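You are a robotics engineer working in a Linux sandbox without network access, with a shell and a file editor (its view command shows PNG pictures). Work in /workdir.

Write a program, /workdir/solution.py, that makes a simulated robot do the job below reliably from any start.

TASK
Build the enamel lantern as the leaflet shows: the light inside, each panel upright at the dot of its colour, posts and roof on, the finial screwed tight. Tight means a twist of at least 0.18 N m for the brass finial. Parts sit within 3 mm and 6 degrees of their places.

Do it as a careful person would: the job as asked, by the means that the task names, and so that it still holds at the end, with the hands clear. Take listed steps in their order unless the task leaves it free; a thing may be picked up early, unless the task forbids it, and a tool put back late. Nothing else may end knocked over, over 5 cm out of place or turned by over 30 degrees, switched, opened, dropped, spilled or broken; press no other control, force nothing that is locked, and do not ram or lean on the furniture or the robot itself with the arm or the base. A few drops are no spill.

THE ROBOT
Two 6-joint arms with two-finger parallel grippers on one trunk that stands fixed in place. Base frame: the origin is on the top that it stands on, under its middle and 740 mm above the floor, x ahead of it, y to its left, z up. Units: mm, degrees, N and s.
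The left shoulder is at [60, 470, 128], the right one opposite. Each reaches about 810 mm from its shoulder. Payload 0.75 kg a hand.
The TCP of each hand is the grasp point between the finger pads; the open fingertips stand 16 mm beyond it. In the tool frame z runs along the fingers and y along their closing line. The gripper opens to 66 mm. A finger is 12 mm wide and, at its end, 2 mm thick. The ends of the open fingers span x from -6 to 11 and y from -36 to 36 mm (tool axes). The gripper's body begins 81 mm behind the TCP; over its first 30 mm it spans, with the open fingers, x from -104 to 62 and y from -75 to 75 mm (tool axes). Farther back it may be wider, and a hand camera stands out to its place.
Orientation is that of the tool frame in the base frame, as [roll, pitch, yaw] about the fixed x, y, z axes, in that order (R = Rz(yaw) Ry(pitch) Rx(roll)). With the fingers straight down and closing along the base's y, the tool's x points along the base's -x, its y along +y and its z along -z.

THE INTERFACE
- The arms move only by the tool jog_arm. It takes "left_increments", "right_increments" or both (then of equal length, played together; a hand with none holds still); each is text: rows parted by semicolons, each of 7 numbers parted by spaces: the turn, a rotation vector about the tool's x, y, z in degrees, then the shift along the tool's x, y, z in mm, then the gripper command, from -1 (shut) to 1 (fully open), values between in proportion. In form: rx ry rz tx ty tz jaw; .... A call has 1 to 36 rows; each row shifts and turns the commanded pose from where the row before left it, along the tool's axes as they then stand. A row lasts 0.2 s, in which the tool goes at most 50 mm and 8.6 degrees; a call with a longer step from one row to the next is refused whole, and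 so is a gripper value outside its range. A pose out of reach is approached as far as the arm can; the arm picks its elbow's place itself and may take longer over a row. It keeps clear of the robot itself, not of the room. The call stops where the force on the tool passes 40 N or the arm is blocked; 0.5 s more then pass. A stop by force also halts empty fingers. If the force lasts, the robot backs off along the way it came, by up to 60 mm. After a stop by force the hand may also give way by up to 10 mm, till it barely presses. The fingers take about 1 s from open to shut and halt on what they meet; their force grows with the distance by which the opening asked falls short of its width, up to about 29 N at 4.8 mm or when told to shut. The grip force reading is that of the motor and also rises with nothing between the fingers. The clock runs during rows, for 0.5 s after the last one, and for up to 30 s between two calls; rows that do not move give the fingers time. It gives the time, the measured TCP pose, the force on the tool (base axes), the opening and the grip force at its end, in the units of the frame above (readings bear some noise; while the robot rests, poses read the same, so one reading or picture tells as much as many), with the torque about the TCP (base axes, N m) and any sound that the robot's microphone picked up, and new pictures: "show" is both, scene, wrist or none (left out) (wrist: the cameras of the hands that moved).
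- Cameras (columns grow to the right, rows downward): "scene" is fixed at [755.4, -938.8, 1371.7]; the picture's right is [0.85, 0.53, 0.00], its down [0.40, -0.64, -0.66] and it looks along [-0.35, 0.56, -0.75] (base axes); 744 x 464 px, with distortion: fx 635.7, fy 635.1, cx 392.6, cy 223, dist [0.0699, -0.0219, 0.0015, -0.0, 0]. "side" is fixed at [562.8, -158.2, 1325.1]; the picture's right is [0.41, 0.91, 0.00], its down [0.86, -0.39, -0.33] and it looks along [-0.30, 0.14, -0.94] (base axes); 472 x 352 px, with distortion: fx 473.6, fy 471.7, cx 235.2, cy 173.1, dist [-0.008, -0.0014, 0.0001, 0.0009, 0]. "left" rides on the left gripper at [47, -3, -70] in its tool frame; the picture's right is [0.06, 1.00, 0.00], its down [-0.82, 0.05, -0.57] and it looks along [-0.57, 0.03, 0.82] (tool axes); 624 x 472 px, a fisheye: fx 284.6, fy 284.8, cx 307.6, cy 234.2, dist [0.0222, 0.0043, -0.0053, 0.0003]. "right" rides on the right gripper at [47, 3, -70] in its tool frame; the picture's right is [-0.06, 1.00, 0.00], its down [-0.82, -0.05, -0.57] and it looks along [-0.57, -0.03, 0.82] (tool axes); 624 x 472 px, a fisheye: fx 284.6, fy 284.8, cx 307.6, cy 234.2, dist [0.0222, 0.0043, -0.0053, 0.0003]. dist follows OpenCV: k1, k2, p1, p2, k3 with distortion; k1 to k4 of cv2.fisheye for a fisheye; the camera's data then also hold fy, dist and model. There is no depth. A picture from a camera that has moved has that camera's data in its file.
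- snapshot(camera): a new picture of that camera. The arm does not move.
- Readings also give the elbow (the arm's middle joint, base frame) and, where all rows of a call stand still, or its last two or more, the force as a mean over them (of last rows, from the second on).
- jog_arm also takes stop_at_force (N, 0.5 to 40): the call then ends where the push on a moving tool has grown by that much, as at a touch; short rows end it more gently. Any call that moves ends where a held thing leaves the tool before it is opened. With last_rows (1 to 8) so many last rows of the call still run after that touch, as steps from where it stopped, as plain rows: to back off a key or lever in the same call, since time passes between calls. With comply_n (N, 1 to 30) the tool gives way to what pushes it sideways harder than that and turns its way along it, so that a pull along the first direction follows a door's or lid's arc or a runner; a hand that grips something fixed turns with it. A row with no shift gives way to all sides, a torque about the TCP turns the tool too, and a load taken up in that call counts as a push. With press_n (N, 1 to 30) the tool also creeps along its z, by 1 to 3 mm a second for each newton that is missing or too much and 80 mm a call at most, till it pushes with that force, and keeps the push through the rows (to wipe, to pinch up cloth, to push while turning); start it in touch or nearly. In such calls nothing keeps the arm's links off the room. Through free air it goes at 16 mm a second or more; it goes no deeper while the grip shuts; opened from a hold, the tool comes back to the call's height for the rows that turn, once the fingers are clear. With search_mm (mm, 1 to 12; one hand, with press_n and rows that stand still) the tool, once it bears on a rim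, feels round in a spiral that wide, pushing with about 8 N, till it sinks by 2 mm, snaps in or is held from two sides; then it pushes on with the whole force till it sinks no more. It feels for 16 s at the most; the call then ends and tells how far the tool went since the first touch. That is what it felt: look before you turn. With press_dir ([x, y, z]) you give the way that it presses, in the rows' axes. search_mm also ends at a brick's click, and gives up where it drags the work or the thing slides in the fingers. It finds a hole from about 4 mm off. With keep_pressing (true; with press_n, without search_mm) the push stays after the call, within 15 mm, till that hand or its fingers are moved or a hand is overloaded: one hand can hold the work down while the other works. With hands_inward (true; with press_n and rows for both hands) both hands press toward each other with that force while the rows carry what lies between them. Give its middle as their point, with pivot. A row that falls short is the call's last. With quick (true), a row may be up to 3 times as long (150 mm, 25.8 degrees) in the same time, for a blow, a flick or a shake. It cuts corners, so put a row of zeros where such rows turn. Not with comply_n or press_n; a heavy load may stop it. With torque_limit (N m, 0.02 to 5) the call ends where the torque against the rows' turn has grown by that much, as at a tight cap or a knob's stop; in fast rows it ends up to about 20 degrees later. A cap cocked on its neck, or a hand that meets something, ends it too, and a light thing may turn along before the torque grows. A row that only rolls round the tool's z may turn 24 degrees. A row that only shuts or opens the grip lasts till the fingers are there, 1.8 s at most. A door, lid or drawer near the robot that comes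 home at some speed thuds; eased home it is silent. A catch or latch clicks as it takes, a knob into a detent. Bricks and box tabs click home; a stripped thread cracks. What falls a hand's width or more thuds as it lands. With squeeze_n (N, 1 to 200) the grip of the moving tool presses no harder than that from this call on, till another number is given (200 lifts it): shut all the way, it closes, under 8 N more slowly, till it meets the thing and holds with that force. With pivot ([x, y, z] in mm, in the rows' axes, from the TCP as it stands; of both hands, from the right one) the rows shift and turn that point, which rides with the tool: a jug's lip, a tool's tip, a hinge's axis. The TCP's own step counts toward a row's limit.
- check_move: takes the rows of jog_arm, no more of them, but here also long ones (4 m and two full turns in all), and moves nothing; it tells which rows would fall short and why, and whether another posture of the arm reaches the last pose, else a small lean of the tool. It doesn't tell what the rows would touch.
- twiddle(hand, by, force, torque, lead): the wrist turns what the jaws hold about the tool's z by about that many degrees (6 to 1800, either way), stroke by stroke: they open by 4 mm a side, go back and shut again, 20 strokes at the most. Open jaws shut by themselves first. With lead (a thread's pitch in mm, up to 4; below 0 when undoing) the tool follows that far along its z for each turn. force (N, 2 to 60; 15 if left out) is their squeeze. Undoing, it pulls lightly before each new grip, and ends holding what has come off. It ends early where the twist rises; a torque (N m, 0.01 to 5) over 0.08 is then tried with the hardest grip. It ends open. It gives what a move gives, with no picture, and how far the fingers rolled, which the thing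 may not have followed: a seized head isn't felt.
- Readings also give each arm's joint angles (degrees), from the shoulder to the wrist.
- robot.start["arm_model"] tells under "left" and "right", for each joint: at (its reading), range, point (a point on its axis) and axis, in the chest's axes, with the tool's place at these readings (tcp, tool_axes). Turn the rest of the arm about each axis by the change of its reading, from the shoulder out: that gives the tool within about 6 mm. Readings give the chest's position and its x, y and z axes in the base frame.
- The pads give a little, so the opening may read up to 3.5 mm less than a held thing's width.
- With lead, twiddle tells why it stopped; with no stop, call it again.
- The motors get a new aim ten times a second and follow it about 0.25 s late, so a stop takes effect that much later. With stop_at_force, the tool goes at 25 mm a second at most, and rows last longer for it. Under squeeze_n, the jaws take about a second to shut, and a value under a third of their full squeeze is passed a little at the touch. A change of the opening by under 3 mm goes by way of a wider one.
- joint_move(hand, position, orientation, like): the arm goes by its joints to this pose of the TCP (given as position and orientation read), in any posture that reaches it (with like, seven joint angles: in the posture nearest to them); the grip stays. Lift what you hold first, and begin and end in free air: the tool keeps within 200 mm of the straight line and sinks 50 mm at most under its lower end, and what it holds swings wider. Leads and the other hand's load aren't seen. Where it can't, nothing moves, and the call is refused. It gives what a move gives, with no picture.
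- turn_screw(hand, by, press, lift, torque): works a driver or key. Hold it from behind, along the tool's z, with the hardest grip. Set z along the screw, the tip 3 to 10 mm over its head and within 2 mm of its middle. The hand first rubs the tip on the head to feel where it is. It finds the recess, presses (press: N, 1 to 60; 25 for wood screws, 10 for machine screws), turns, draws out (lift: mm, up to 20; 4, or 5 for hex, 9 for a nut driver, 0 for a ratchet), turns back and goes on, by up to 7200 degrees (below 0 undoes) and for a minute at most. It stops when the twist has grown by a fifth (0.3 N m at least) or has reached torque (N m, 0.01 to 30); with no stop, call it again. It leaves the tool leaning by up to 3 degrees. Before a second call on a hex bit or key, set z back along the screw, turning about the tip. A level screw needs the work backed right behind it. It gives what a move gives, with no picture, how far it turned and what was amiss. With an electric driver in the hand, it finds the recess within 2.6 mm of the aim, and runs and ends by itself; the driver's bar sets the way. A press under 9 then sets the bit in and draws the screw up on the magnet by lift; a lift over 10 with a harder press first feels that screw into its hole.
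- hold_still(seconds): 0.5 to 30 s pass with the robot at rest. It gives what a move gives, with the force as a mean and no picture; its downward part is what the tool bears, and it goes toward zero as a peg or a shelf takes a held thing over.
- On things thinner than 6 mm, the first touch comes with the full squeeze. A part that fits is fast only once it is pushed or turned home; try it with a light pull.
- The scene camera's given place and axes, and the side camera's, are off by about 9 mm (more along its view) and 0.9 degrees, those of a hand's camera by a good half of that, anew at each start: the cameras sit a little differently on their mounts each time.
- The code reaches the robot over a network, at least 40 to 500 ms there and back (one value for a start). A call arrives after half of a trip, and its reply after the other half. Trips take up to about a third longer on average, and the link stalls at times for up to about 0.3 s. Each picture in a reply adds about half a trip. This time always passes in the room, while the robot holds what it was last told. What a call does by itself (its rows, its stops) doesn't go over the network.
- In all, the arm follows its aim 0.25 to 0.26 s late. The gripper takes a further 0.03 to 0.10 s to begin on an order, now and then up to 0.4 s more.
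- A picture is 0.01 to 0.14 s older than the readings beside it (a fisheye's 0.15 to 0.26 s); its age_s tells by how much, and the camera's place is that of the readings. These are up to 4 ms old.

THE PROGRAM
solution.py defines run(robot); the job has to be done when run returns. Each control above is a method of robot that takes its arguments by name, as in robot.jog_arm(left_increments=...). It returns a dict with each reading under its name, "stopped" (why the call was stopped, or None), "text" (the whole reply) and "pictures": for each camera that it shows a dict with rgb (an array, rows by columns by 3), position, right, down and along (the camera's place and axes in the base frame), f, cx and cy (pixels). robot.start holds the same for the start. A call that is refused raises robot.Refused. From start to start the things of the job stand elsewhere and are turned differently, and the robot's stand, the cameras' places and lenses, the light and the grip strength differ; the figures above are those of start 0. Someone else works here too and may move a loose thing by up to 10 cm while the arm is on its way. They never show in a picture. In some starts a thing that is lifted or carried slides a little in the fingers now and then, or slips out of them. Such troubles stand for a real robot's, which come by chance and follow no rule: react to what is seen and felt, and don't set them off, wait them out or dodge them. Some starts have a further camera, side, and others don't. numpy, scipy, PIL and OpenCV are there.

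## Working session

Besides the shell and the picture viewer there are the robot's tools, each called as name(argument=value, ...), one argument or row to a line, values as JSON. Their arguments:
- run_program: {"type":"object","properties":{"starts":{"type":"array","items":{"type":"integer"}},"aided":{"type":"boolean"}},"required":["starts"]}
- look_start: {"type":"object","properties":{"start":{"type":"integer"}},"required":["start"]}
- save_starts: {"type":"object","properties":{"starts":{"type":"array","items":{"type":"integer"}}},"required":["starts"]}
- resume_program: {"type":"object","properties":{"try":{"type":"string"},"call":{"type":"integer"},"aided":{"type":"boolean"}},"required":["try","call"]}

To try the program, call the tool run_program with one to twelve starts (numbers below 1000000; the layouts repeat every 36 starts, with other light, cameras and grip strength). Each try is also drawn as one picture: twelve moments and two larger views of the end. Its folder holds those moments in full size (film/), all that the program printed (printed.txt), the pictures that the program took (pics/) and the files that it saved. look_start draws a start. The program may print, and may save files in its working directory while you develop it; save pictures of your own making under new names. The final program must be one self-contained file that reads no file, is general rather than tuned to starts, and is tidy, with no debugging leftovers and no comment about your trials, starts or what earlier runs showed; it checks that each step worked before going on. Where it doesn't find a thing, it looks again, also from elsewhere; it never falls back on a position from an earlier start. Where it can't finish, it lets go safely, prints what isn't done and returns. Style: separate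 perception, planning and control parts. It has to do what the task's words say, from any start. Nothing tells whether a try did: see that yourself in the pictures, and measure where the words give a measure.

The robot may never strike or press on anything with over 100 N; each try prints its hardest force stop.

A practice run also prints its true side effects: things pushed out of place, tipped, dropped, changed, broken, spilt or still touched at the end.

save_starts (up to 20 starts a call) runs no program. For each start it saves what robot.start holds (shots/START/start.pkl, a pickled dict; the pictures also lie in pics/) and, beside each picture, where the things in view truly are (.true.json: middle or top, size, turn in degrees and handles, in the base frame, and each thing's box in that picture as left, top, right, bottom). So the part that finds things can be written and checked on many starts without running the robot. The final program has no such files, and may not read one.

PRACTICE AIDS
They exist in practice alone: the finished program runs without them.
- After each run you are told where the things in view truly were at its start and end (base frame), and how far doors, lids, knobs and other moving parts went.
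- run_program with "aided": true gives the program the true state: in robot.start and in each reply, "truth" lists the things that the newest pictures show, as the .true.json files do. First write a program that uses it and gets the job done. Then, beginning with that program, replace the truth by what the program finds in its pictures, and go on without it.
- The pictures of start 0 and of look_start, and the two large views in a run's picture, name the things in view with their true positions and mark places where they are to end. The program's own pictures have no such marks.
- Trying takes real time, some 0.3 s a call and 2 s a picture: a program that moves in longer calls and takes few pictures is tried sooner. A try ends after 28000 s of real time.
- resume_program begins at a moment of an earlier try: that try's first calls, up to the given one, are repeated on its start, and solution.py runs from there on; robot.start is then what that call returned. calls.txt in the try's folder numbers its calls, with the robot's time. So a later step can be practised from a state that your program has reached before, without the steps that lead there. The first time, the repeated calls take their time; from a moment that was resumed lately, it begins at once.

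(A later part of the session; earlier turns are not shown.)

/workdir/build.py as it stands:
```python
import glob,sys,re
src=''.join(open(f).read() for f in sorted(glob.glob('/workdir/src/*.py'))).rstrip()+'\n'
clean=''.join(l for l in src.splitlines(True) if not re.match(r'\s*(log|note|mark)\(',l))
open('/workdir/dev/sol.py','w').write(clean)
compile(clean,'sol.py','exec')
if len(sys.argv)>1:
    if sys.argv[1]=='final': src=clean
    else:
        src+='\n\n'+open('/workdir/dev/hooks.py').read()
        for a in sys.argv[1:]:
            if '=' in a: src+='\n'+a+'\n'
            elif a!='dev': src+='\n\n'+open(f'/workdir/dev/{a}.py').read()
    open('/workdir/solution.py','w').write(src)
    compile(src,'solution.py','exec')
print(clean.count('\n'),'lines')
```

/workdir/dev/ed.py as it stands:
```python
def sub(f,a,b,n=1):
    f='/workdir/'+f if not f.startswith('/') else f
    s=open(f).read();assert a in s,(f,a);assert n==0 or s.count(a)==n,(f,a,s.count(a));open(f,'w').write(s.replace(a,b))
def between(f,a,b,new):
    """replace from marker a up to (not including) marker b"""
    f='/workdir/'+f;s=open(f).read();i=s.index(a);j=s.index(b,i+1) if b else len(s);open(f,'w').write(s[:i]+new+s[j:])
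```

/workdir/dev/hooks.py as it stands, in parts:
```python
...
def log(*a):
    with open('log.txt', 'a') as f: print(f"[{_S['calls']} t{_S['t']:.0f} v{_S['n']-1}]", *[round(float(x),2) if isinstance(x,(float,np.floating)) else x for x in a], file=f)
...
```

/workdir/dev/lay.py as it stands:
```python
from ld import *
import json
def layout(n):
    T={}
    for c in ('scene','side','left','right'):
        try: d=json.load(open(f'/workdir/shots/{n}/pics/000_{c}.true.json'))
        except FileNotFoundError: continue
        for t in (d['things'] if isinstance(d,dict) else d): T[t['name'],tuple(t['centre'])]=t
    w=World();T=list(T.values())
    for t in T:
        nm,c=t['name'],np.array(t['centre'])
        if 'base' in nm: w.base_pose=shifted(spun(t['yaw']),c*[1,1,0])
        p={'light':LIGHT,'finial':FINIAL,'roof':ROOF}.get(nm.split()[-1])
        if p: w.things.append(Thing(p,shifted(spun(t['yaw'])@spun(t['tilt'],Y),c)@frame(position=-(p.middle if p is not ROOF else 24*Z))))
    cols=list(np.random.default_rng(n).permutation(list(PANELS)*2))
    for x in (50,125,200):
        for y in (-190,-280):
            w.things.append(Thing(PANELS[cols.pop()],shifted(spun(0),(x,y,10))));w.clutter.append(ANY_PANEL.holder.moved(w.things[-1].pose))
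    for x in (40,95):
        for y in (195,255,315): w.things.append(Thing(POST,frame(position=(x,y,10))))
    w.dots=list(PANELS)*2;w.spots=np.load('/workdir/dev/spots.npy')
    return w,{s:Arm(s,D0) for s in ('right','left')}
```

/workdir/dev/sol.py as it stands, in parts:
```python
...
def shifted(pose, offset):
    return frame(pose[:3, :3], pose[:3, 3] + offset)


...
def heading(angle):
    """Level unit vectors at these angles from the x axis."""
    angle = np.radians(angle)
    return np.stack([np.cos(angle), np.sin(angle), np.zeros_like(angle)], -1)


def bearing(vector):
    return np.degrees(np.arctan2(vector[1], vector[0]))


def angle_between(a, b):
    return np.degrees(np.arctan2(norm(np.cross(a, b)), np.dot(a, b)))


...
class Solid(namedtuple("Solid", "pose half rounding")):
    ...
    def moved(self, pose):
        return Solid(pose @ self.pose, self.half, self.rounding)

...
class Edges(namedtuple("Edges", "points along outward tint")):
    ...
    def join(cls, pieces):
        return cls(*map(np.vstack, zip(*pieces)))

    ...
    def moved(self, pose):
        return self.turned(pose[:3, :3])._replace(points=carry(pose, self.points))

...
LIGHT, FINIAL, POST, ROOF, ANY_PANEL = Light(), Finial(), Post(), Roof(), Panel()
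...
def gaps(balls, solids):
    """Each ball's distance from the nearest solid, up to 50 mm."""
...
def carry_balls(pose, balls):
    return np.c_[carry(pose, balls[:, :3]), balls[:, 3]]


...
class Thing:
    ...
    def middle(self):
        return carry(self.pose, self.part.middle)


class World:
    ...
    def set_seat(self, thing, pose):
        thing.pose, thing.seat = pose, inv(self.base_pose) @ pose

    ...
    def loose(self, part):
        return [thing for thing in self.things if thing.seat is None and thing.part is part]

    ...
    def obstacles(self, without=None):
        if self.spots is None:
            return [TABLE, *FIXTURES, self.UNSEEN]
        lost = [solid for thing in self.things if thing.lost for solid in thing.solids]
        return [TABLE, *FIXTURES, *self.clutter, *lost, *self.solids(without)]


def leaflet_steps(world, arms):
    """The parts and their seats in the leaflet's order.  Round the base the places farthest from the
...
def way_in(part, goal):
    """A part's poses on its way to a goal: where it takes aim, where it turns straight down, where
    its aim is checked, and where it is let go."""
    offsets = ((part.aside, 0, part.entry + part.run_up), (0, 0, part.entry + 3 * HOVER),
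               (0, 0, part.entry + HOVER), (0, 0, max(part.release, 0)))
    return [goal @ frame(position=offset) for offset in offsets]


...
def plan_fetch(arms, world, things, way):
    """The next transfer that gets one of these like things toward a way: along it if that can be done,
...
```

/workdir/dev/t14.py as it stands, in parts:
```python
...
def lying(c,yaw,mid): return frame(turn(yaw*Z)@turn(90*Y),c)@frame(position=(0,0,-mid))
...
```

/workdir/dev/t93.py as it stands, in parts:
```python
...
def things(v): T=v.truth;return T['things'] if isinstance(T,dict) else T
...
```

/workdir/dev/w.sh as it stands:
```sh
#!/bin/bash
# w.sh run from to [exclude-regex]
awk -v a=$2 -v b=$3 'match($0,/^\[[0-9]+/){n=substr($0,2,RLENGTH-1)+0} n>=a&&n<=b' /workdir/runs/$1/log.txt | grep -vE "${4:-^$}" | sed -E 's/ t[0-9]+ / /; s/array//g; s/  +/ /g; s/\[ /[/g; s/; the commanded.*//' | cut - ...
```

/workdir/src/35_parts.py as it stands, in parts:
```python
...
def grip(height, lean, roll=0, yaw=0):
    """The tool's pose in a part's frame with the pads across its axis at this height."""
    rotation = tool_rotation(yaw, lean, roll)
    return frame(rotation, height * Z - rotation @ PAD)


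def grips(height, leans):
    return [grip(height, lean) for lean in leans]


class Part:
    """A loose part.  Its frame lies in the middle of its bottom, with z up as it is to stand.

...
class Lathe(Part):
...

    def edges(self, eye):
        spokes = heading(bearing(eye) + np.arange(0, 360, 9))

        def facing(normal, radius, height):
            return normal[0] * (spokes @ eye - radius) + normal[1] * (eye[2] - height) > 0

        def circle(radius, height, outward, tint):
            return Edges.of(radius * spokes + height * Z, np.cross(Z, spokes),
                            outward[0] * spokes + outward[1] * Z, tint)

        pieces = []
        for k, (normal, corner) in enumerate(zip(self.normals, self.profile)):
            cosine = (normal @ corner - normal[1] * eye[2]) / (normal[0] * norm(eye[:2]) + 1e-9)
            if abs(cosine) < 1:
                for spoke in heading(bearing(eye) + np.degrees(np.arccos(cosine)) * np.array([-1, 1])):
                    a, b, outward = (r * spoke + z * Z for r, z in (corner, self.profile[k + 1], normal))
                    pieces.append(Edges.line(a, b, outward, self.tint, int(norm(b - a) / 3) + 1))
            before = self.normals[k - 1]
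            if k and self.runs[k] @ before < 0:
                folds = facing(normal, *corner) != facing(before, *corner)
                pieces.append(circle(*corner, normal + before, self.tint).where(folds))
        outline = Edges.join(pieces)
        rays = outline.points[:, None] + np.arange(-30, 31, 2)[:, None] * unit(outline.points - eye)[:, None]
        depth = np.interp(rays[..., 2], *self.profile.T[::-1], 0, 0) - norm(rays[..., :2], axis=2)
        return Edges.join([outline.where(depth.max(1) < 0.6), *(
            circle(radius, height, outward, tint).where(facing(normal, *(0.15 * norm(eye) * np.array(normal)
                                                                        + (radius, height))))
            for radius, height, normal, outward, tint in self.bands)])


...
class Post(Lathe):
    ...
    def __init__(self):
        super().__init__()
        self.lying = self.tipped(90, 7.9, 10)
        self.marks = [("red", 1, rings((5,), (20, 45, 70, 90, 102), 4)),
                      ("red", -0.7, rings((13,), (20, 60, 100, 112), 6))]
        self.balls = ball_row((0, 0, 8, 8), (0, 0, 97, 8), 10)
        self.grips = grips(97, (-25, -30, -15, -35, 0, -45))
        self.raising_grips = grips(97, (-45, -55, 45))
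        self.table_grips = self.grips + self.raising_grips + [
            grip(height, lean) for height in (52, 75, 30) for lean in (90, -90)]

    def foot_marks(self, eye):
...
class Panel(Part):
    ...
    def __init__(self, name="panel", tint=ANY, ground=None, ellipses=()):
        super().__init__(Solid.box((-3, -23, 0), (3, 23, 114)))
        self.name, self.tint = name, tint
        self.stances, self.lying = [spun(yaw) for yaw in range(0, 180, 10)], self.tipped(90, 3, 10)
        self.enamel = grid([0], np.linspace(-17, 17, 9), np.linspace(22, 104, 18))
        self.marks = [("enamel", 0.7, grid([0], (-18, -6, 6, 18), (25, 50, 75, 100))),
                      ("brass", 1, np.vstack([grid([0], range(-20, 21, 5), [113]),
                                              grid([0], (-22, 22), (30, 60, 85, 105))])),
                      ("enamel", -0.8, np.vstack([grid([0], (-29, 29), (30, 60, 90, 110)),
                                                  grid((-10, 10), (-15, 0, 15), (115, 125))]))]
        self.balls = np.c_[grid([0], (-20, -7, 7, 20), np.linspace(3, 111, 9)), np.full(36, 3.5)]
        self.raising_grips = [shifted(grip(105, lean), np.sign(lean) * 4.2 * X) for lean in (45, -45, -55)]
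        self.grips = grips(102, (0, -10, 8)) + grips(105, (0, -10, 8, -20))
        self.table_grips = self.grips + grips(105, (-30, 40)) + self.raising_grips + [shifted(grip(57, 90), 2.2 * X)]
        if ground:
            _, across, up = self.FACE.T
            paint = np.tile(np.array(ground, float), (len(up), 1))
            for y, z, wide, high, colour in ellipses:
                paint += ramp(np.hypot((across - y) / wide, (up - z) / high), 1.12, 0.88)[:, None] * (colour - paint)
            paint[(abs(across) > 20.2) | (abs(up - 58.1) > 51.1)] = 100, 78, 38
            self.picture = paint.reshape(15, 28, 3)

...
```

```bash
cd /workdir/runs; for d in 031_start73 031_start88 038_start155 038_start153 031_start91; do echo $d; awk '/left the tool/{f=1} f&&/STOPPED|inspect|staging|insert|RELEASED|MISHAP/{print} /RELEASED/{f=0}' $d/log.txt | cut -c1-140; done; ../dev/w.sh 038_start149 64 65
```

```text
031_start73
[51 t210 v38] STOPPED stopped in row 10 (right hand): the held thing left the tool; the commanded pose is now the measured one
[51 t210 v38] MISHAP the right arm stopped in row 10 (right hand): the held thing left the tool; the commanded pose is now the measured one
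[57 t234 v43] inspect yellow panel True [ 120.77 -278.2    63.03] [-0.09 -0.02  1.  ]
[62 t251 v44] STOPPED stopped in row 11 (right hand): the held thing left the tool; the commanded pose is now the measured one
[62 t251 v44] MISHAP the right arm stopped in row 11 (right hand): the held thing left the tool; the commanded pose is now the measured one
[68 t275 v49] inspect yellow panel True [  51.45 -283.11   66.78] [ 0. -0.  1.]
[73 t293 v51]  insert yellow panel right [  71.33   34.59   57.51   -5.45   74.35 -159.69] 14.62
[83 t340 v58]   RELEASED 0.57 1.17 [-0.17 -6.97  0.21  0.38  0.33 -2.47]
031_start88
[77 t307 v54] STOPPED stopped in row 10 (right hand): the held thing left the tool; the commanded pose is now the measured one
[77 t307 v54] MISHAP the right arm stopped in row 10 (right hand): the held thing left the tool; the commanded pose is now the measured one
[83 t330 v59] inspect blue panel True [ 204.36 -269.49   66.44] [-0.15 -0.    0.99]
[88 t347 v61]  insert blue panel right [  64.07   38.79   49.2     1.34   92.62 -120.82] 0.95
[95 t377 v66]   RELEASED 0.74 0.69 [-0.53  5.2  -0.18  1.51 -1.19 -0.24]
038_start155
[97 t372 v64] STOPPED stopped in row 11 (right hand): the held thing left the tool; the commanded pose is now the measured one
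[97 t372 v64] MISHAP the right arm stopped in row 11 (right hand): the held thing left the tool; the commanded pose is now the measured one
[103 t395 v69] inspect blue panel True [  48.81 -191.93   66.25] [-0. -0.  1.]
[108 t410 v71]  insert blue panel right [ 60.73  13.79  90.66   8.88  70.38 121.33] 7.86
[117 t449 v78]   RELEASED 0.59 0.73 [ 0.06 -0.08  0.02  0.24 -0.57 -1.4 ]
038_start153
[268 t1130 v170] STOPPED stopped in row 8 (left hand): the held thing left the tool; the commanded pose is now the measured one
[268 t1130 v170] MISHAP the left arm stopped in row 8 (left hand): the held thing left the tool; the commanded pose is now the measured one
[274 t1155 v175] inspect roof True [215.47 254.18  17.92] [ 0. -0.  1.]
[293 t1229 v188]  insert roof left [  73.77   21.36   72.45  -19.5    79.82 -106.75] 15.88
[300 t1262 v193]   RELEASED 1.28 0.97 [-0.25 -0.26 -0.15 -0.91  0.47  2.76]
031_start91
[298 t1221 v170] STOPPED stopped in row 9 (left hand): the held thing left the tool; the commanded pose is now the measured one
[298 t1221 v170] MISHAP the left arm stopped in row 9 (left hand): the held thing left the tool; the commanded pose is now the measured one
[304 t1246 v175] inspect roof True [219.69 258.29  18.07] [0. 0. 1.]
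[314 t1285 v181]  insert roof left [74.69 19.56 72.12  3.54 88.8  21.27] 0.25
[322 t1324 v187]   RELEASED 1.51 0.98 [-0.32 -0.09 -5.2  -0.96  0.1   2.12]
[64 v47] held 44.9 0.78 0.77 [4.21 -1.48 128.6 ] [-0.62 0.61 -14.83]
[64 v47] insert blue panel right [81.05 35.09 54.21 -1.96 90.79 -38.19] 0.76
[65 v47] STOPPED stopped in row 26 (right hand): the held thing left the tool
[65 v47] MISHAP the right arm stopped in row 26 (right hand): the held thing left the tool
[65 v47] MARK
```

```bash
cd /workdir/runs; sed -n '158,162p' 038_start144/calls.txt | cut -c1-260; python3 - <<'E'
import glob,re,collections,numpy as np
np.set_printoptions(precision=1,suppress=True,linewidth=200)
G=collections.defaultdict(list)
for d in sorted(glob.glob('03[1678]*')):
    n=None
    for l in open(d+'/log.txt'):
        if '] pick ' in l: n=l.split(' pick ')[1].split()[:2];n='panel' if n[1]=='panel' else n[0];k=0;cum=0
        if '  held ' in l and n:
            x=[float(x) for x in re.findall(r'-?\d+\.?\d*',l.split('held')[1])];cum+=x[-1]
            if x[-1]<-2.5: G[n].append(f"{d[-3:]}:{k}:{x[-1]:.0f}/{cum:.0f}")
            k+=1
for n,a in G.items(): print(n,' '.join(a))
E
```

```text
158 653.7 s jog_arm
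159 654.7 s jog_arm
160 656.7 s jog_arm
161 662.7 s jog_arm
162 666.5 s jog_arm
panel t73:1:-6/-5 t75:1:-3/-4 t77:5:-4/-4 t77:6:-6/-10 t82:3:-4/-3 t82:1:-3/-3 t88:1:-4/-4 t91:2:-4/-4 108:1:-3/-4 108:1:-3/-3 108:1:-3/-3 112:1:-7/-8 114:1:-6/-6 126:0:-14/-14 126:1:-3/-3 128:1:-6/-6 133:6:-5/-7 144:1:-5/-5 144:1:-3/-3 144:8:-5/-6 144:0:-4/-4 146:1:-11/-10 146:3:-3/-4 148:2:-7/-8 149:4:-6/-6 149:0:-15/-15 151:1:-5/-4 151:4:-4/-4 151:0:-15/-15 151:4:-6/-6 152:5:-6/-6 152:1:-4/-4 153:1:-4/-4 155:1:-3/-3
light t75:3:-8/-6 t82:1:-3/-2
post t88:1:-6/-7 128:2:-3/-3 139:0:-5/-5 139:0:-3/-3 148:3:-3/-2 153:1:-3/-4
roof 112:8:-6/-7
```

```bash
cd /workdir; cat > dev/x8.py <<'E'
def run(robot):
    def tell(r, tag):
        T = r['truth']; T = T['things'] if isinstance(T, dict) else T
        print(tag, r['t'], [(t['centre'], t['tilt']) for t in T if 'teal' in t['name']], r.get('right_position'), r.get('heard'))
    for k in range(3):
        r = robot.snapshot(camera='scene'); tell(r, 'scene')
        r = robot.snapshot(camera='right'); tell(r, 'right')
        robot.hold_still(seconds=1)
E
python3 build.py dev x8; grep -h "left the\|heard\|sound" runs/038_start144/replies.txt | awk '$1>150 && $1<165' | sed -E 's/^([0-9]+).*(heard[^|]*).*/\1 \2/'; grep -l "staging" runs/*/log.txt | while read f; do awk -v f=$f '/ pick /{p=$5" "$6} /staging/&&p~/panel|post/{print f,p,$0}' $f; done | cut -c1-140
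```

```text
2536 lines
160 heard: thud
runs/029_start43/log.txt post 0.78 [290 t1164 v186] staging left [300. 120.   0.] 90.0
runs/031_start64/log.txt post 0.79 [204 t852 v116] staging left [ 90. 120.   0.] 25.0
runs/031_start77/log.txt post 0.85 [237 t933 v144] staging left [ 90. 120.   0.] 25.0
runs/036_start123/log.txt post 0.77 [330 t1349 v198] staging left [330.  90.   0.] 90.0
runs/036_start125/log.txt post 0.77 [281 t1205 v171] staging left [270.  90.   0.] 90.0
runs/037_start128/log.txt post 0.73 [270 t1118 v178] staging left [210. 120.   0.] 90.0
runs/038_start144/log.txt teal panel [143 t602 v98] staging right [ 260.1  -123.87    3.  ] 90.0
runs/038_start144/log.txt teal panel [154 t638 v101] staging right [ 270. -180.    0.] 45.0
```

resume_program(
  try="038_start144",
  call=160,
  aided=true,
)

```text
start 144: the program crashed; ended at 657 s after 1 calls; force stops 0; side effects: lantern panel1 on the floor; picture: runs/039_start144/film.png
truly, at the start (base frame, mm): lantern base middle [252.0, 6.0, 94.0], turned -56.0 degrees; blue crane panel middle [200.0, -280.0, 67.0], turned 90.0 degrees; teal pine panel middle [125.0, -190.0, 67.0], turned 90.0 degrees; yellow blossom panel middle [50.0, -280.0, 67.0], turned 90.0 degrees; blue crane panel middle [50.0, -190.0, 67.0], turned 90.0 degrees; teal pine panel middle [200.0, -190.0, 67.0], turned 90.0 degrees; yellow blossom panel middle [125.0, -280.0, 67.0], turned 90.0 degrees; red lantern post middle [95.0, 195.0, 63.0], turned 90.0 degrees; red lantern post middle [95.0, 255.0, 63.0], turned 90.0 degrees; red lantern post middle [95.0, 315.0, 63.0], turned 90.0 degrees; red lantern post middle [40.0, 195.0, 63.0], turned 90.0 degrees; red lantern post middle [40.0, 255.0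, 63.0], turned 90.0 degrees; red lantern post middle [40.0, 315.0, 63.0], turned 90.0 degrees; cream ring light middle [326.0, -335.0, 23.0], turned 49.0 degrees; green lantern roof middle [238.0, 249.0, 34.0], turned -3.0 degrees; brass finial middle [344.0, -213.0, 20.0], turned -120.0 degrees
truly, at the end (base frame, mm): lantern base middle [252.0, 6.0, 94.0], turned -56.0 degrees; blue crane panel middle [195.0, 34.0, 75.0], turned -116.0 degrees; teal pine panel middle [1057.0, -459.0, -737.0], turned -141.0 degrees; yellow blossom panel middle [257.0, -51.0, 75.0], turned 4.0 degrees; blue crane panel middle [303.0, -20.0, 75.0], turned 64.0 degrees; teal pine panel middle [300.0, 37.0, 75.0], turned 124.0 degrees; yellow blossom panel middle [247.0, 69.0, 75.0], turned 4.0 degrees; red lantern post middle [95.0, 195.0, 63.0], turned 90.0 degrees; red lantern post middle [95.0, 255.0, 63.0], turned 90.0 degrees; red lantern post middle [95.0, 315.0, 63.0], turned 90.0 degrees; red lantern post middle [40.0, 195.0, 63.0], turned 90.0 degrees; red lantern post middle [40.0, 255.0, 63.0], turned 90.0 degrees; red lantern post middle [40.0, 315.0, 63.0], turned 90.0 degrees; cream ring light middle [253.0, 7.0, 37.0], turned -78.0 degrees; green lantern roof middle [238.0, 249.0, 34.0], turned -3.0 degrees; brass finial middle [345.0, -216.0, 20.0], turned -123.0 degrees
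Traceback (most recent call last):
  File "solution.py", line 2670, in run
    r = robot.snapshot(camera='scene'); tell(r, 'scene')
                                        ~~~~^^^^^^^^^^^^
  File "solution.py", line 2668, in tell
    print(tag, r['t'], [(t['centre'], t['tilt']) for t in T if 'teal' in t['name']], r.get('right_position'), r.get('heard'))
               ~^^^^^
KeyError: 't'
```

```bash
cd /workdir; cat > dev/x8.py <<'E'
def run(robot):
    k = [0]
    def tell(r, tag):
        T = r['truth']; T = T['things'] if isinstance(T, dict) else T
        print(tag, r.get('t'), [(t['centre'], t['tilt'], t['yaw']) for t in T if 'teal' in t['name']][:2], r.get('right_position'), r.get('right_force'), r.get('right_opening'), r.get('heard'))
    tell(robot.jog_arm(right_increments='0 0 0 0 0 0 -1', show='both'), 'before')
    tell(robot.jog_arm(right_increments=f'0 0 0 0 0 0 {60/33-1}', show='both'), 'open')
    tell(robot.jog_arm(right_increments=f'0 0 0 0 0 0 {60/33-1}', show='both'), 'later')
    tell(robot.jog_arm(right_increments=f'0 0 0 0 0 0 {60/33-1}', show='both'), 'later')
E
python3 build.py dev x8
```

```text
2536 lines
```

resume_program(
  try="038_start144",
  call=158,
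  aided=true,
)

```text
start 144: the program ran to its end; ended at 657 s after 4 calls; force stops 0; side effects: none; picture: runs/040_start144/film.png
truly, at the start (base frame, mm): lantern base middle [252.0, 6.0, 94.0], turned -56.0 degrees; blue crane panel middle [200.0, -280.0, 67.0], turned 90.0 degrees; teal pine panel middle [125.0, -190.0, 67.0], turned 90.0 degrees; yellow blossom panel middle [50.0, -280.0, 67.0], turned 90.0 degrees; blue crane panel middle [50.0, -190.0, 67.0], turned 90.0 degrees; teal pine panel middle [200.0, -190.0, 67.0], turned 90.0 degrees; yellow blossom panel middle [125.0, -280.0, 67.0], turned 90.0 degrees; red lantern post middle [95.0, 195.0, 63.0], turned 90.0 degrees; red lantern post middle [95.0, 255.0, 63.0], turned 90.0 degrees; red lantern post middle [95.0, 315.0, 63.0], turned 90.0 degrees; red lantern post middle [40.0, 195.0, 63.0], turned 90.0 degrees; red lantern post middle [40.0, 255.0, 63.0], turned 90.0 degrees; red lantern post middle [40.0, 315.0, 63.0], turned 90.0 degrees; cream ring light middle [326.0, -335.0, 23.0], turned 49.0 degrees; green lantern roof middle [238.0, 249.0, 34.0], turned -3.0 degrees; brass finial middle [344.0, -213.0, 20.0], turned -120.0 degrees
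truly, at the end (base frame, mm): lantern base middle [252.0, 6.0, 94.0], turned -56.0 degrees; blue crane panel middle [195.0, 34.0, 75.0], turned -116.0 degrees; teal pine panel middle [270.0, -184.0, 67.0], turned -89.0 degrees; yellow blossom panel middle [257.0, -51.0, 75.0], turned 4.0 degrees; blue crane panel middle [303.0, -20.0, 75.0], turned 64.0 degrees; teal pine panel middle [300.0, 37.0, 75.0], turned 124.0 degrees; yellow blossom panel middle [247.0, 69.0, 75.0], turned 4.0 degrees; red lantern post middle [95.0, 195.0, 63.0], turned 90.0 degrees; red lantern post middle [95.0, 255.0, 63.0], turned 90.0 degrees; red lantern post middle [95.0, 315.0, 63.0], turned 90.0 degrees; red lantern post middle [40.0, 195.0, 63.0], turned 90.0 degrees; red lantern post middle [40.0, 255.0, 63.0], turned 90.0 degrees; red lantern post middle [40.0, 315.0, 63.0], turned 90.0 degrees; cream ring light middle [253.0, 7.0, 37.0], turned -78.0 degrees; green lantern roof middle [238.0, 249.0, 34.0], turned -3.0 degrees; brass finial middle [344.0, -213.0, 20.0], turned -120.0 degrees
before 654.5 [([271.0, -184.0, 67.0], 1, -89.0), ([300.0, 37.0, 75.0], 0, 124.0)] [258.5, -170.5, 127.3] [-1.0, -0.2, 8.7] 45.1 None
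open 655.5 [([270.0, -184.0, 67.0], 0, -89.0), ([300.0, 37.0, 75.0], 0, 124.0)] [257.7, -170.7, 124.7] [-0.2, 0.8, 2.2] 60.0 None
later 656.4 [([270.0, -184.0, 67.0], 0, -89.0), ([300.0, 37.0, 75.0], 0, 124.0)] [257.7, -170.8, 124.6] [0.2, 0.2, 2.2] 60.0 None
later 657.3 [([270.0, -184.0, 67.0], 0, -89.0), ([300.0, 37.0, 75.0], 0, 124.0)] [257.7, -170.9, 124.4] [-0.5, 0.2, 1.4] 60.0 None
```

```bash
cd /workdir; cat > dev/x8.py <<'E'
def run(robot):
    def tell(r, tag):
        T = r['truth']; T = T['things'] if isinstance(T, dict) else T
        print(tag, r.get('t'), [(t['centre'], t['tilt'], t['yaw']) for t in T if 'teal' in t['name']][:1], r.get('right_position'), r.get('right_force'), r.get('right_opening'), r.get('heard'))
    r = robot.jog_arm(right_increments=f'0 0 0 0 0 0 {60/33-1}', show='both'); tell(r, 'open')
    up = Rotation.from_euler('xyz', r['right_orientation'], degrees=True).as_matrix()[2] * 5
    for k in range(4):
        tell(robot.jog_arm(right_increments=';'.join([f'0 0 0 {up[0]:.3f} {up[1]:.3f} {up[2]:.3f} {60/33-1}'] * 2), show='both'), 'up')
E
python3 build.py dev x8
```

```text
2536 lines
```

resume_program(
  try="038_start144",
  call=158,
  aided=true,
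)

```text
start 144: the program ran to its end; ended at 659 s after 5 calls; force stops 0; side effects: lantern panel1 on the floor; picture: runs/041_start144/film.png
truly, at the start (base frame, mm): lantern base middle [252.0, 6.0, 94.0], turned -56.0 degrees; blue crane panel middle [200.0, -280.0, 67.0], turned 90.0 degrees; teal pine panel middle [125.0, -190.0, 67.0], turned 90.0 degrees; yellow blossom panel middle [50.0, -280.0, 67.0], turned 90.0 degrees; blue crane panel middle [50.0, -190.0, 67.0], turned 90.0 degrees; teal pine panel middle [200.0, -190.0, 67.0], turned 90.0 degrees; yellow blossom panel middle [125.0, -280.0, 67.0], turned 90.0 degrees; red lantern post middle [95.0, 195.0, 63.0], turned 90.0 degrees; red lantern post middle [95.0, 255.0, 63.0], turned 90.0 degrees; red lantern post middle [95.0, 315.0, 63.0], turned 90.0 degrees; red lantern post middle [40.0, 195.0, 63.0], turned 90.0 degrees; red lantern post middle [40.0, 255.0, 63.0], turned 90.0 degrees; red lantern post middle [40.0, 315.0, 63.0], turned 90.0 degrees; cream ring light middle [326.0, -335.0, 23.0], turned 49.0 degrees; green lantern roof middle [238.0, 249.0, 34.0], turned -3.0 degrees; brass finial middle [344.0, -213.0, 20.0], turned -120.0 degrees
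truly, at the end (base frame, mm): lantern base middle [252.0, 6.0, 94.0], turned -56.0 degrees; blue crane panel middle [195.0, 34.0, 75.0], turned -116.0 degrees; teal pine panel middle [1057.0, -459.0, -737.0], turned -141.0 degrees; yellow blossom panel middle [257.0, -51.0, 75.0], turned 4.0 degrees; blue crane panel middle [303.0, -20.0, 75.0], turned 64.0 degrees; teal pine panel middle [300.0, 37.0, 75.0], turned 124.0 degrees; yellow blossom panel middle [247.0, 69.0, 75.0], turned 4.0 degrees; red lantern post middle [95.0, 195.0, 63.0], turned 90.0 degrees; red lantern post middle [95.0, 255.0, 63.0], turned 90.0 degrees; red lantern post middle [95.0, 315.0, 63.0], turned 90.0 degrees; red lantern post middle [40.0, 195.0, 63.0], turned 90.0 degrees; red lantern post middle [40.0, 255.0, 63.0], turned 90.0 degrees; red lantern post middle [40.0, 315.0, 63.0], turned 90.0 degrees; cream ring light middle [253.0, 7.0, 37.0], turned -78.0 degrees; green lantern roof middle [238.0, 249.0, 34.0], turned -3.0 degrees; brass finial middle [345.0, -216.0, 20.0], turned -123.0 degrees
open 654.6 [([321.0, -184.0, 40.0], 61, -89.0)] [257.7, -171.0, 124.6] [1.0, 0.5, 2.7] 60.2 None
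up 655.7 [([1056.0, -459.0, -737.0], 90, -141.0)] [256.7, -174.7, 124.7] [-0.2, 0.6, -4.4] 60.2 thud
up 656.8 [([1057.0, -459.0, -737.0], 90, -141.0)] [256.9, -174.3, 135.5] [0.4, -0.5, -4.6] 60.2 None
up 657.9 [([1057.0, -459.0, -737.0], 90, -141.0)] [256.8, -174.6, 145.1] [0.4, -0.3, -4.0] 60.2 None
up 659.0 [([1057.0, -459.0, -737.0], 90, -141.0)] [256.8, -174.3, 155.1] [-0.5, 0.1, -3.8] 60.2 None
```

```bash
cd /workdir/dev; grep -E "insert|tried|RELEASED|MISHAP|staging|STOPPED|LEANS" ../runs/036_start115/log.txt | sed -n '14,60p' | cut -c1-130; cat ../runs/036_start115/printed.txt | cut -c1-200 | head; cat e8.py | head -60
```

```text
[99 t461 v71] MISHAP the yellow panel cannot be brought there as it is held
[114 t516 v76]  insert yellow panel left [ 58.64  15.08  87.72   3.72  74.41 -49.09] 0.14
[118 t539 v79]    tried [-0.51  0.09  2.59] [-0.4, -1.0, 2.5]
[120 t543 v80] LEANS {60: 6}
[121 t546 v81]   RELEASED 0.72 0.95 [ 0.1   7.34 -0.29 -1.09 -0.1  -1.69]
[127 t568 v83]  insert blue panel right [ 58.91  35.54  66.37  46.98  68.39 -87.34] 45.62
[131 t593 v86]    tried [ 4.09 -1.37 10.08] [1.5, 2.7, 6.9]
[137 t624 v90]    tried [ 4.05 -0.79  9.73] [3.1, 3.4, 7.2]
[142 t648 v93]    tried [3.69 1.81 8.72] [0.6, 0.0, 4.9]
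[147 t673 v96]    tried [1.48 0.57 5.93] [0.6, 1.5, 2.4]
[149 t677 v97] LEANS {60: 6, 130: -3}
[150 t680 v98]   RELEASED 0.26 0.57 [-0.13 -1.63 -0.53 -0.67 -0.17 -1.88]
[155 t700 v100]  insert teal panel right [ 76.73  33.7   69.24 -45.72  63.76  81.25] 45.18
[161 t738 v105]    tried [ 3.26  1.72 10.13] [-0.1, 1.3, 6.9]
[166 t763 v108]    tried [ 3.44  1.46 10.15] [0.6, 1.9, 6.3]
[169 t773 v109]    tried [ 3.63  2.76 10.09] [-0.1, 2.0, 7.4]
[175 t805 v113]    tried [ 1.39 -0.51  8.38] [-0.3, 2.1, 6.5]
[181 t836 v117]    tried [-1.17  1.77  3.94] [0.3, 0.7, 2.5]
[184 t843 v119]   RELEASED 0.01 0.12 [ 0.12 -0.87  0.08 -0.96 -2.44 -0.12]
[187 t855 v122] MISHAP a teal panel is gone from the lantern
[223 t1002 v150]  insert teal panel right [ 79.71  34.32  74.24 -59.56  63.28  93.08] 55.47
[230 t1048 v156]    tried [0.89 1.7  9.15] [-0.6, 0.8, 5.5]
[233 t1059 v157]    tried [ 1.39 -0.31  9.02] [-0.8, 0.4, 5.9]
[238 t1083 v160]    tried [2.99 1.99 9.03] [-1.3, -1.2, 4.7]
[242 t1100 v162]    tried [-0.37 -0.1   8.73] [-0.4, 0.1, 5.1]
[249 t1138 v167]    tried [ 2.53  3.22 12.86] [-1.2, -0.9, 7.0]
[253 t1156 v169]    tried [ 3.27 -1.57 12.77] [-0.1, 1.2, 7.4]
[257 t1173 v171]    tried [ 1.35  0.39 14.14] [-0.9, -2.1, 8.4]
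[261 t1190 v173]    tried [ 5.4   0.89 15.96] [-0.3, -0.5, 8.6]
[264 t1205 v174] LEANS {60: 6, 130: -5}
[265 t1212 v175] LEANS {60: 6, 130: -7}
[268 t1229 v178]    tried [ 5.99  4.74 19.55] [-0.8, 0.8, 17.7]
[273 t1258 v181] LEANS {60: 6, 130: -5}
[275 t1268 v183]    tried [ 7.54  5.95 21.25] [0.4, -2.8, 22.8]
[276 t1269 v183] LEANS {60: 6, 130: -7}
[277 t1276 v183] LEANS {60: 6, 130: -4}
[282 t1306 v188]    tried [ 2.7   8.61 24.63] [-0.8, -6.6, 35.3]
[284 t1314 v188] LEANS {60: 6, 130: -6}
[287 t1334 v191] STOPPED stopped in row 23 (right hand): the force on the tool passed its limit at 40 N (the readings are from aft
[287 t1334 v191] MISHAP the right arm stopped in row 23 (right hand): the force on the tool passed its limit at 40 N (the readings
[292 t1357 v195] MISHAP the base is nowhere to be seen
[308 t1414 v202]  insert teal panel right [ 79.83  34.3   74.41 -59.97  63.07  93.46] 55.61
[313 t1442 v206]    tried [1.67 0.76 8.92] [-1.2, 1.8, 5.8]
[318 t1466 v209]    tried [-0.18  1.4   8.01] [-0.1, 0.0, 5.4]
[325 t1504 v214]    tried [2.91 0.54 6.05] [0.4, 0.1, 4.1]
[327 t1509 v215] LEANS {60: 6, 130: -6, 10: -3}
[328 t1512 v216]   RELEASED 0.03 0.76 [ 0.17  1.34  0.4  -1.63  0.32 -4.31]
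Trying again: the right camera does not show the base clearly.
Trying again: the yellow panel does not go all the way in.
Trying again: the base is nowhere to be seen.
Trying again: the yellow panel cannot be brought there as it is held.
Trying again: a teal panel is gone from the lantern.
Trying again: the right arm stopped in row 23 (right hand): the force on the tool passed its limit at 40 N (the readings are from after the stop); the commanded pose is now the measured one.
Trying again: the base is nowhere to be seen.
Trying again: the teal panel is not where it was.
Trying again: the teal panel is not where it was.
Trying again: the teal panel cannot be brought to its place from where it is.
from ed import *
sub('src/80_fitting.py','''        if min(seen.colours, seen.outline) < 0.15 or seen.colours + seen.outline < 0.6:
''','''        if seen.outline < 0.15 or seen.outline < 0.38 and seen.colours < max(0.15, 0.6 - seen.outline):
''')
sub('src/35_parts.py','''        self.grips = grips(102, (0, 8, -10)) + grips(105, (0, 8, -10, 15, 40, -20, -30)) + self.raising_grips
        self.table_grips = self.grips + [shifted(grip(57, 90), 2.2 * X)]
''','''        self.grips = grips(102, (0, 8, -10)) + grips(105, (0, 8, -10, 15, -20))
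        self.table_grips = self.grips + grips(105, (-30, 40)) + self.raising_grips + [shifted(grip(57, 90), 2.2 * X)]
''')
sub('src/35_parts.py','Base.ROD_TOP - THREAD_START, 2.8, 20.0','Base.ROD_TOP - THREAD_START, 1.0, 20.0')
sub('src/50_planning.py','''    for slack in (5, 2):
        fitting = [(arm, choice) for arm in arms for choice in part.grips
                   if ranked_holds(Router(arm, world.obstacles(thing), part.width + 4), part, way, choice, slack)]
        transfer = (plan_transfer(arms, world, things, way, part.grips, slack)
                    or plan_staging(arms, world, thing, [np.eye(4)], fitting, slack))
        if transfer:
            return transfer
    transfer = plan_staging(arms, world, thing, part.lying, list(itertools.product(arms, part.raising_grips)), 2)
    if transfer is None:
        raise Trouble(f"the {thing} cannot be brought to its place from where it is")
    return transfer
''','''
    def transfers():
        for slack in (5, 2):
            yield plan_transfer(arms, world, things, way, part.grips, slack)
        for slack in (5, 2):
            fitting = [(arm, choice) for arm in arms for choice in part.grips
                       if ranked_holds(Router(arm, world.obstacles(thing), part.width + 4), part, way, choice, slack)]
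            yield plan_staging(arms, world, thing, [np.eye(4)], fitting, slack)
        yield plan_staging(arms, world, thing, part.lying, list(itertools.product(arms, part.raising_grips)), 2)

    for transfer in filter(None, transfers()):
        return transfer
    raise Trouble(f"the {thing} cannot be brought to its place from where it is")
''')
sub('src/50_planning.py','''def look_pose(arm, target, rotation, distance, above=12):
    """The tool's pose that shows the target so many degrees above the picture's middle."""
    ray = rotation @ arm.mount[:3, :3] @ turn(above * X) @ Z
''','''def look_pose(arm, target, rotation, distance, aside):
    """The tool's pose that shows the target a little above the picture's middle and so many degrees aside."""
    ray = rotation @ arm.mount[:3, :3] @ turn(12 * X) @ turn(aside * Y) @ Z
''')
sub('src/50_planning.py','''rolls=(-20, 0, 20)):
    """Readings at which the camera sees the target from that far."""
    options = []
    for yaw, lean, roll in itertools.product(range(-180, 180, 30), leans, rolls):
        joints = router.arm.joints(look_pose(router.arm, target, tool_rotation(yaw, lean, roll), distance), 4)
''','''rolls=(-20, 0, 20), asides=(0,)):
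    """Readings at which the camera sees the target from that far."""
    options = []
    for yaw, lean, roll, aside in itertools.product(range(-180, 180, 30), leans, rolls, asides):
        joints = router.arm.joints(look_pose(router.arm, target, tool_rotation(yaw, lean, roll), distance, aside), 4)
''')
sub('src/70_survey.py','''        for distance in (300, 350):
            views = self.look_round(pose[:3, 3] + 40 * Z, distance, 2, leans=(-30, -15, 0))
''','''        for distance in (300, 350):
            views = self.look_round(pose[:3, 3] + 40 * Z, distance, 2, leans=(-30, -15, 0),
                                    asides=(-32, 32) if hand.thing else (0,))
''')
sub('src/80_fitting.py','''            if self.offset()[2] < part.entry - part.bite:
```

```bash
cd /workdir/dev; cat > t103.py <<'E'
from lay import *
import sys
cv2.setNumThreads(1)
kind=sys.argv[1]
def case(seed):
    rng=np.random.default_rng(seed);n=int(rng.integers(36));w,A=layout(n);steps=leaflet_steps(w,A)
    w.clutter+=[POST.holder.moved(t.pose) for t in w.loose(POST)]
    k=int(rng.integers(6))+(1 if kind=='panel' else 7)
    for part,seat in steps[:k]: w.set_seat(w.loose(part)[0],w.base_pose@seat)
    part,seat=steps[k];t=w.loose(part)[0]
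    for o in w.loose(part)[1:]: w.things.remove(o);w.clutter+=o.solids
    src=t.pose[:3,3]*[1,1,0];b=w.base_pose[:3,3]
    while True:
        p=b+heading(rng.uniform(0,360))*rng.uniform(110,170) if rng.random()<.5 else src+(b-src)*rng.random()+rng.normal(0,50,3)*[1,1,0]
        lev=10*(abs(p[1])>140)
        pose=shifted(part.lying[rng.integers(36)],p+lev*Z)
        balls=carry_balls(pose,part.balls)
        if balls[:,0].max()<375 and gaps(balls,w.obstacles(t)[1:]).min()>0: break
    t.pose=pose
    return n,w,A,t,way_in(part,w.base_pose@seat)
if __name__=='__main__':
  for seed in range(int(sys.argv[2]),int(sys.argv[3])):
    n,w,A,t,way=case(seed);out=[];t0=time.time();m=t.middle.round();d=round(bearing(t.pose[:3,2]));gap=gaps(carry_balls(t.pose,t.part.balls),w.obstacles(t)[1:]).min()
    try:
        for k in range(4):
            p=plan_fetch(A.values(),w,[t],way);out.append(p.side[0].upper()+str(round(angle_between(p.hold[:3,2],-Z)))+('' if p.way is way else '*'))
            if p.way is way: break
            t.pose=p.way[-1]@p.spin
    except Trouble as e: out.append('FAIL')
    print(seed,n,m,d,'gap',round(gap),'base',round(norm(m-w.base_pose[:3,3])),round(time.time()-t0),' '.join(out),flush=True)
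E
export OMP_NUM_THREADS=1 OPENBLAS_NUM_THREADS=1; (timeout 570 python3 t103.py panel 0 30 > o1.txt & timeout 570 python3 t103.py post 0 30 > o2.txt; wait); cat o1.txt; echo; cat o2.txt
```

```text
0 30 [119. 122.   3.] -150 gap 17 base 164 0 FAIL
1 17 [ 168. -125.    3.] 170 gap 9 base 127 0 FAIL
2 30 [186. -90.   3.] -10 gap 2 base 124 0 FAIL
3 29 [ 280. -141.   13.] 10 gap 12 base 145 2 R90* R55* R10
4 26 [ 97. 125.   3.] -100 gap 1 base 148 3 L90* L55* L0
5 24 [109. -59.   3.] -80 gap 25 base 173 2 R90* R55* R10
6 16 [ 302. -279.   13.] 110 gap 50 base 297 2 R90* R45* R0
7 34 [  69. -119.    3.] -170 gap 14 base 163 2 R90* R45* R10
8 25 [264.  91.   3.] 150 gap 14 base 139 2 L90* L55* L10
9 15 [ 97. -95.   3.] -130 gap 4 base 157 1 R45* R10
10 27 [266. 114.   3.] 80 gap 3 base 159 0 FAIL
11 4 [190. 107.   3.] -170 gap 15 base 146 1 L45* L0
12 22 [123. -70.   3.] -20 gap 14 base 152 0 FAIL
13 32 [ 87. -47.   3.] -90 gap 12 base 138 0 FAIL
14 5 [  88. -102.    3.] -60 gap 4 base 124 1 R55* R10
15 33 [196. 129.   3.] -40 gap 6 base 142 0 FAIL
16 19 [ 106. -129.    3.] -110 gap 1 base 167 2 R90* R45* R10
17 26 [243. 117.   3.] 140 gap 8 base 138 0 FAIL
18 32 [  43. -106.    3.] -160 gap 34 base 199 0 FAIL
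19 21 [271. 112.   3.] -90 gap 13 base 160 2 L90* L55* L0
20 32 [ 278. -167.   13.] 20 gap 2 base 160 1 R55* R0
21 10 [167. 152.  13.] 150 gap 2 base 139 3 L90* L55* L0
22 27 [273.  69.   3.] -80 gap 2 base 132 2 L90* L55* L0
23 1 [ 89. 125.   3.] 160 gap 17 base 169 0 FAIL
24 13 [116. -71.   3.] 140 gap 14 base 140 3 R90* R45* R0
25 18 [195. 138.   3.] 10 gap 4 base 156 0 FAIL
26 31 [302.  36.   3.] -90 gap 24 base 153 1 R45* L0
27 0 [157. 129.   3.] -40 gap 3 base 155 0 FAIL
28 23 [ 221. -339.   13.] 60 gap 5 base 337 1 R45* R10
29 33 [ 40. -77.   3.] -160 gap 4 base 154 0 FAIL

0 30 [-21. 184.  18.] -60 gap 47 base 314 2 L55* L25
1 17 [97. 83.  8.] 40 gap 7 base 108 3 FAIL
2 30 [ 54. 180.  18.] 70 gap 7 base 251 4 L90* L25
3 29 [ 280. -141.   18.] 10 gap 24 base 146 0 R45
4 26 [ 272. -105.    8.] -80 gap 9 base 143 1 R45
5 24 [110.  33.   8.] -60 gap 32 base 150 4 R90* R25
6 16 [155. 146.  18.] 150 gap 22 base 159 3 L45* L25
7 34 [105. 104.   8.] 10 gap 10 base 121 4 L90* L25
8 25 [264.  91.   8.] 150 gap 29 base 139 3 L90* L25
9 15 [ 97. -95.   8.] -130 gap 14 base 157 2 R90* R25
10 27 [ 108. -160.   18.] 180 gap 0 base 162 2 R90* R25
11 4 [129. -20.   8.] -10 gap 7 base 150 4 L90* L35
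12 22 [115.  58.   8.] 90 gap 32 base 138 4 L90* L25
13 32 [201. 111.   8.] -150 gap 22 base 131 4 FAIL
14 5 [  75. -149.   18.] 180 gap 11 base 169 4 R90* R15
15 33 [196. 129.   8.] -40 gap 23 base 142 3 L90* L25
16 19 [ 106. -129.    8.] -110 gap 14 base 167 47 FAIL
17 26 [243. 117.   8.] 140 gap 23 base 138 2 L90* L25
18 32 [157. 103.   8.] -120 gap 20 base 138 5 L90* L25
19 21 [  45. -104.    8.] -120 gap 12 base 153 2 R55* R25
20 32 [324.  80.   8.] 80 gap 9 base 142 1 L45
21 10 [321. -25.   8.] 150 gap 8 base 150 2 R90* R25
22 27 [295.  68.   8.] 0 gap 14 base 150 1 L45
23 1 [ -4. 247.  18.] 150 gap 17 base 320 3 L90* L25
24 13 [116. -71.   8.] 140 gap 30 base 141 4 L90* L25
25 18 [328. -25.   8.] 0 gap 13 base 157 2 R90* R25
26 31 [302.  36.   8.] -90 gap 40 base 153 2 L90* L25
27 0 [319. 153.  18.] 0 gap 5 base 163 1 L45
28 23 [144. 196.  18.] -50 gap 20 base 217 3 L90* L25
29 33 [303.   6.   8.] 140 gap 0 base 125 2 L90* L25
```

```bash
cd /workdir/dev; cat > e12.py <<'E'
from ed import *
f='src/35_parts.py'
sub(f,'''def grips(height, leans):
    return [grip(height, lean) for lean in leans]
''','''def grips(height, leans):
    return [grip(height, lean) for lean in leans]


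ACROSS = (90, -90, 70, -70, 110, -110, 130, -130)  # the leans by which a long part is moved while it lies
''')
sub(f,'''        self.table_grips = self.grips + self.raising_grips + [
            grip(height, lean) for height in (52, 75, 30) for lean in (90, -90)]
''','''        self.table_grips = self.grips + self.raising_grips + [
            grip(height, lean) for lean in ACROSS for height in (52, 85, 20)]
''')
sub(f,'''        self.raising_grips = [shifted(grip(105, lean), np.sign(lean) * 4.2 * X) for lean in (45, -45, -55)]
''','''        self.raising_grips = [self.flat_grip(105, lean) for lean in (45, -45, -55)]
''')
sub(f,'''        self.table_grips = self.grips + grips(105, (-30, 40)) + self.raising_grips + [shifted(grip(57, 90), 2.2 * X)]
''','''        self.table_grips = self.grips + grips(105, (-30, 40)) + self.raising_grips + [
            self.flat_grip(height, lean) for lean in ACROSS for height in (57, 95, 19)]
''')
sub(f,'''    def edges(self, eye):
        """At a grazing angle''','''    @staticmethod
    def flat_grip(height, lean):
        """A grip on the lying panel that keeps the fingertips just off the table."""
        rise = abs(heading(lean)) @ (4.4, 2.8, 0) - 0.8
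        return shifted(grip(height, lean), np.sign(lean) * rise * X)

    def edges(self, eye):
        """At a grazing angle''')
E
python3 e12.py; cd ..; python3 build.py; cd dev; export OMP_NUM_THREADS=1 OPENBLAS_NUM_THREADS=1; (timeout 570 python3 t103.py panel 0 30 > o1.txt & timeout 570 python3 t103.py post 0 30 > o2.txt; wait); cat o1.txt; echo; grep -E "FAIL|^(1|13|16) " o2.txt
```

```text
2546 lines
0 30 [119. 122.   3.] -150 gap 17 base 164 2 L70* L0
1 17 [ 168. -125.    3.] 170 gap 9 base 127 1 FAIL
2 30 [186. -90.   3.] -10 gap 2 base 124 2 R70* R10
3 29 [ 280. -141.   13.] 10 gap 12 base 145 1 R70* R10
4 26 [ 97. 125.   3.] -100 gap 1 base 148 2 R70* R10
5 24 [109. -59.   3.] -80 gap 25 base 173 2 R90* R10
6 16 [ 302. -279.   13.] 110 gap 50 base 297 1 R70* R0
7 34 [  69. -119.    3.] -170 gap 14 base 163 2 R90* R10
8 25 [264.  91.   3.] 150 gap 14 base 139 4 L90* L45* L10
9 15 [ 97. -95.   3.] -130 gap 4 base 157 1 R45* R10
10 27 [266. 114.   3.] 80 gap 3 base 159 1 L70* L10
11 4 [190. 107.   3.] -170 gap 15 base 146 1 L45* L0
12 22 [123. -70.   3.] -20 gap 14 base 152 1 R90* R10
13 32 [ 87. -47.   3.] -90 gap 12 base 138 2 L90* L10
14 5 [  88. -102.    3.] -60 gap 4 base 124 1 R45* R10
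15 33 [196. 129.   3.] -40 gap 6 base 142 3 L90* L55* L10
16 19 [ 106. -129.    3.] -110 gap 1 base 167 1 R70* R10
17 26 [243. 117.   3.] 140 gap 8 base 138 1 L70* L0
18 32 [  43. -106.    3.] -160 gap 34 base 199 2 R70* R0
19 21 [271. 112.   3.] -90 gap 13 base 160 1 L90* L0
20 32 [ 278. -167.   13.] 20 gap 2 base 160 1 R55* R0
21 10 [167. 152.  13.] 150 gap 2 base 139 4 L90* L55* L0
22 27 [273.  69.   3.] -80 gap 2 base 132 1 R70* R0
23 1 [ 89. 125.   3.] 160 gap 17 base 169 3 L110* R45* R10
24 13 [116. -71.   3.] 140 gap 14 base 140 2 R70* R0
25 18 [195. 138.   3.] 10 gap 4 base 156 1 L70* L0
26 31 [302.  36.   3.] -90 gap 24 base 153 1 L90* L0
27 0 [157. 129.   3.] -40 gap 3 base 155 1 L70* L10
28 23 [ 221. -339.   13.] 60 gap 5 base 337 1 R45* R10
29 33 [ 40. -77.   3.] -160 gap 4 base 154 0 FAIL

1 17 [97. 83.  8.] 40 gap 7 base 108 5 FAIL
7 34 [105. 104.   8.] 10 gap 10 base 121 65 FAIL
13 32 [201. 111.   8.] -150 gap 22 base 131 85 FAIL
16 19 [ 106. -129.    8.] -110 gap 14 base 167 3 R70* R25
```

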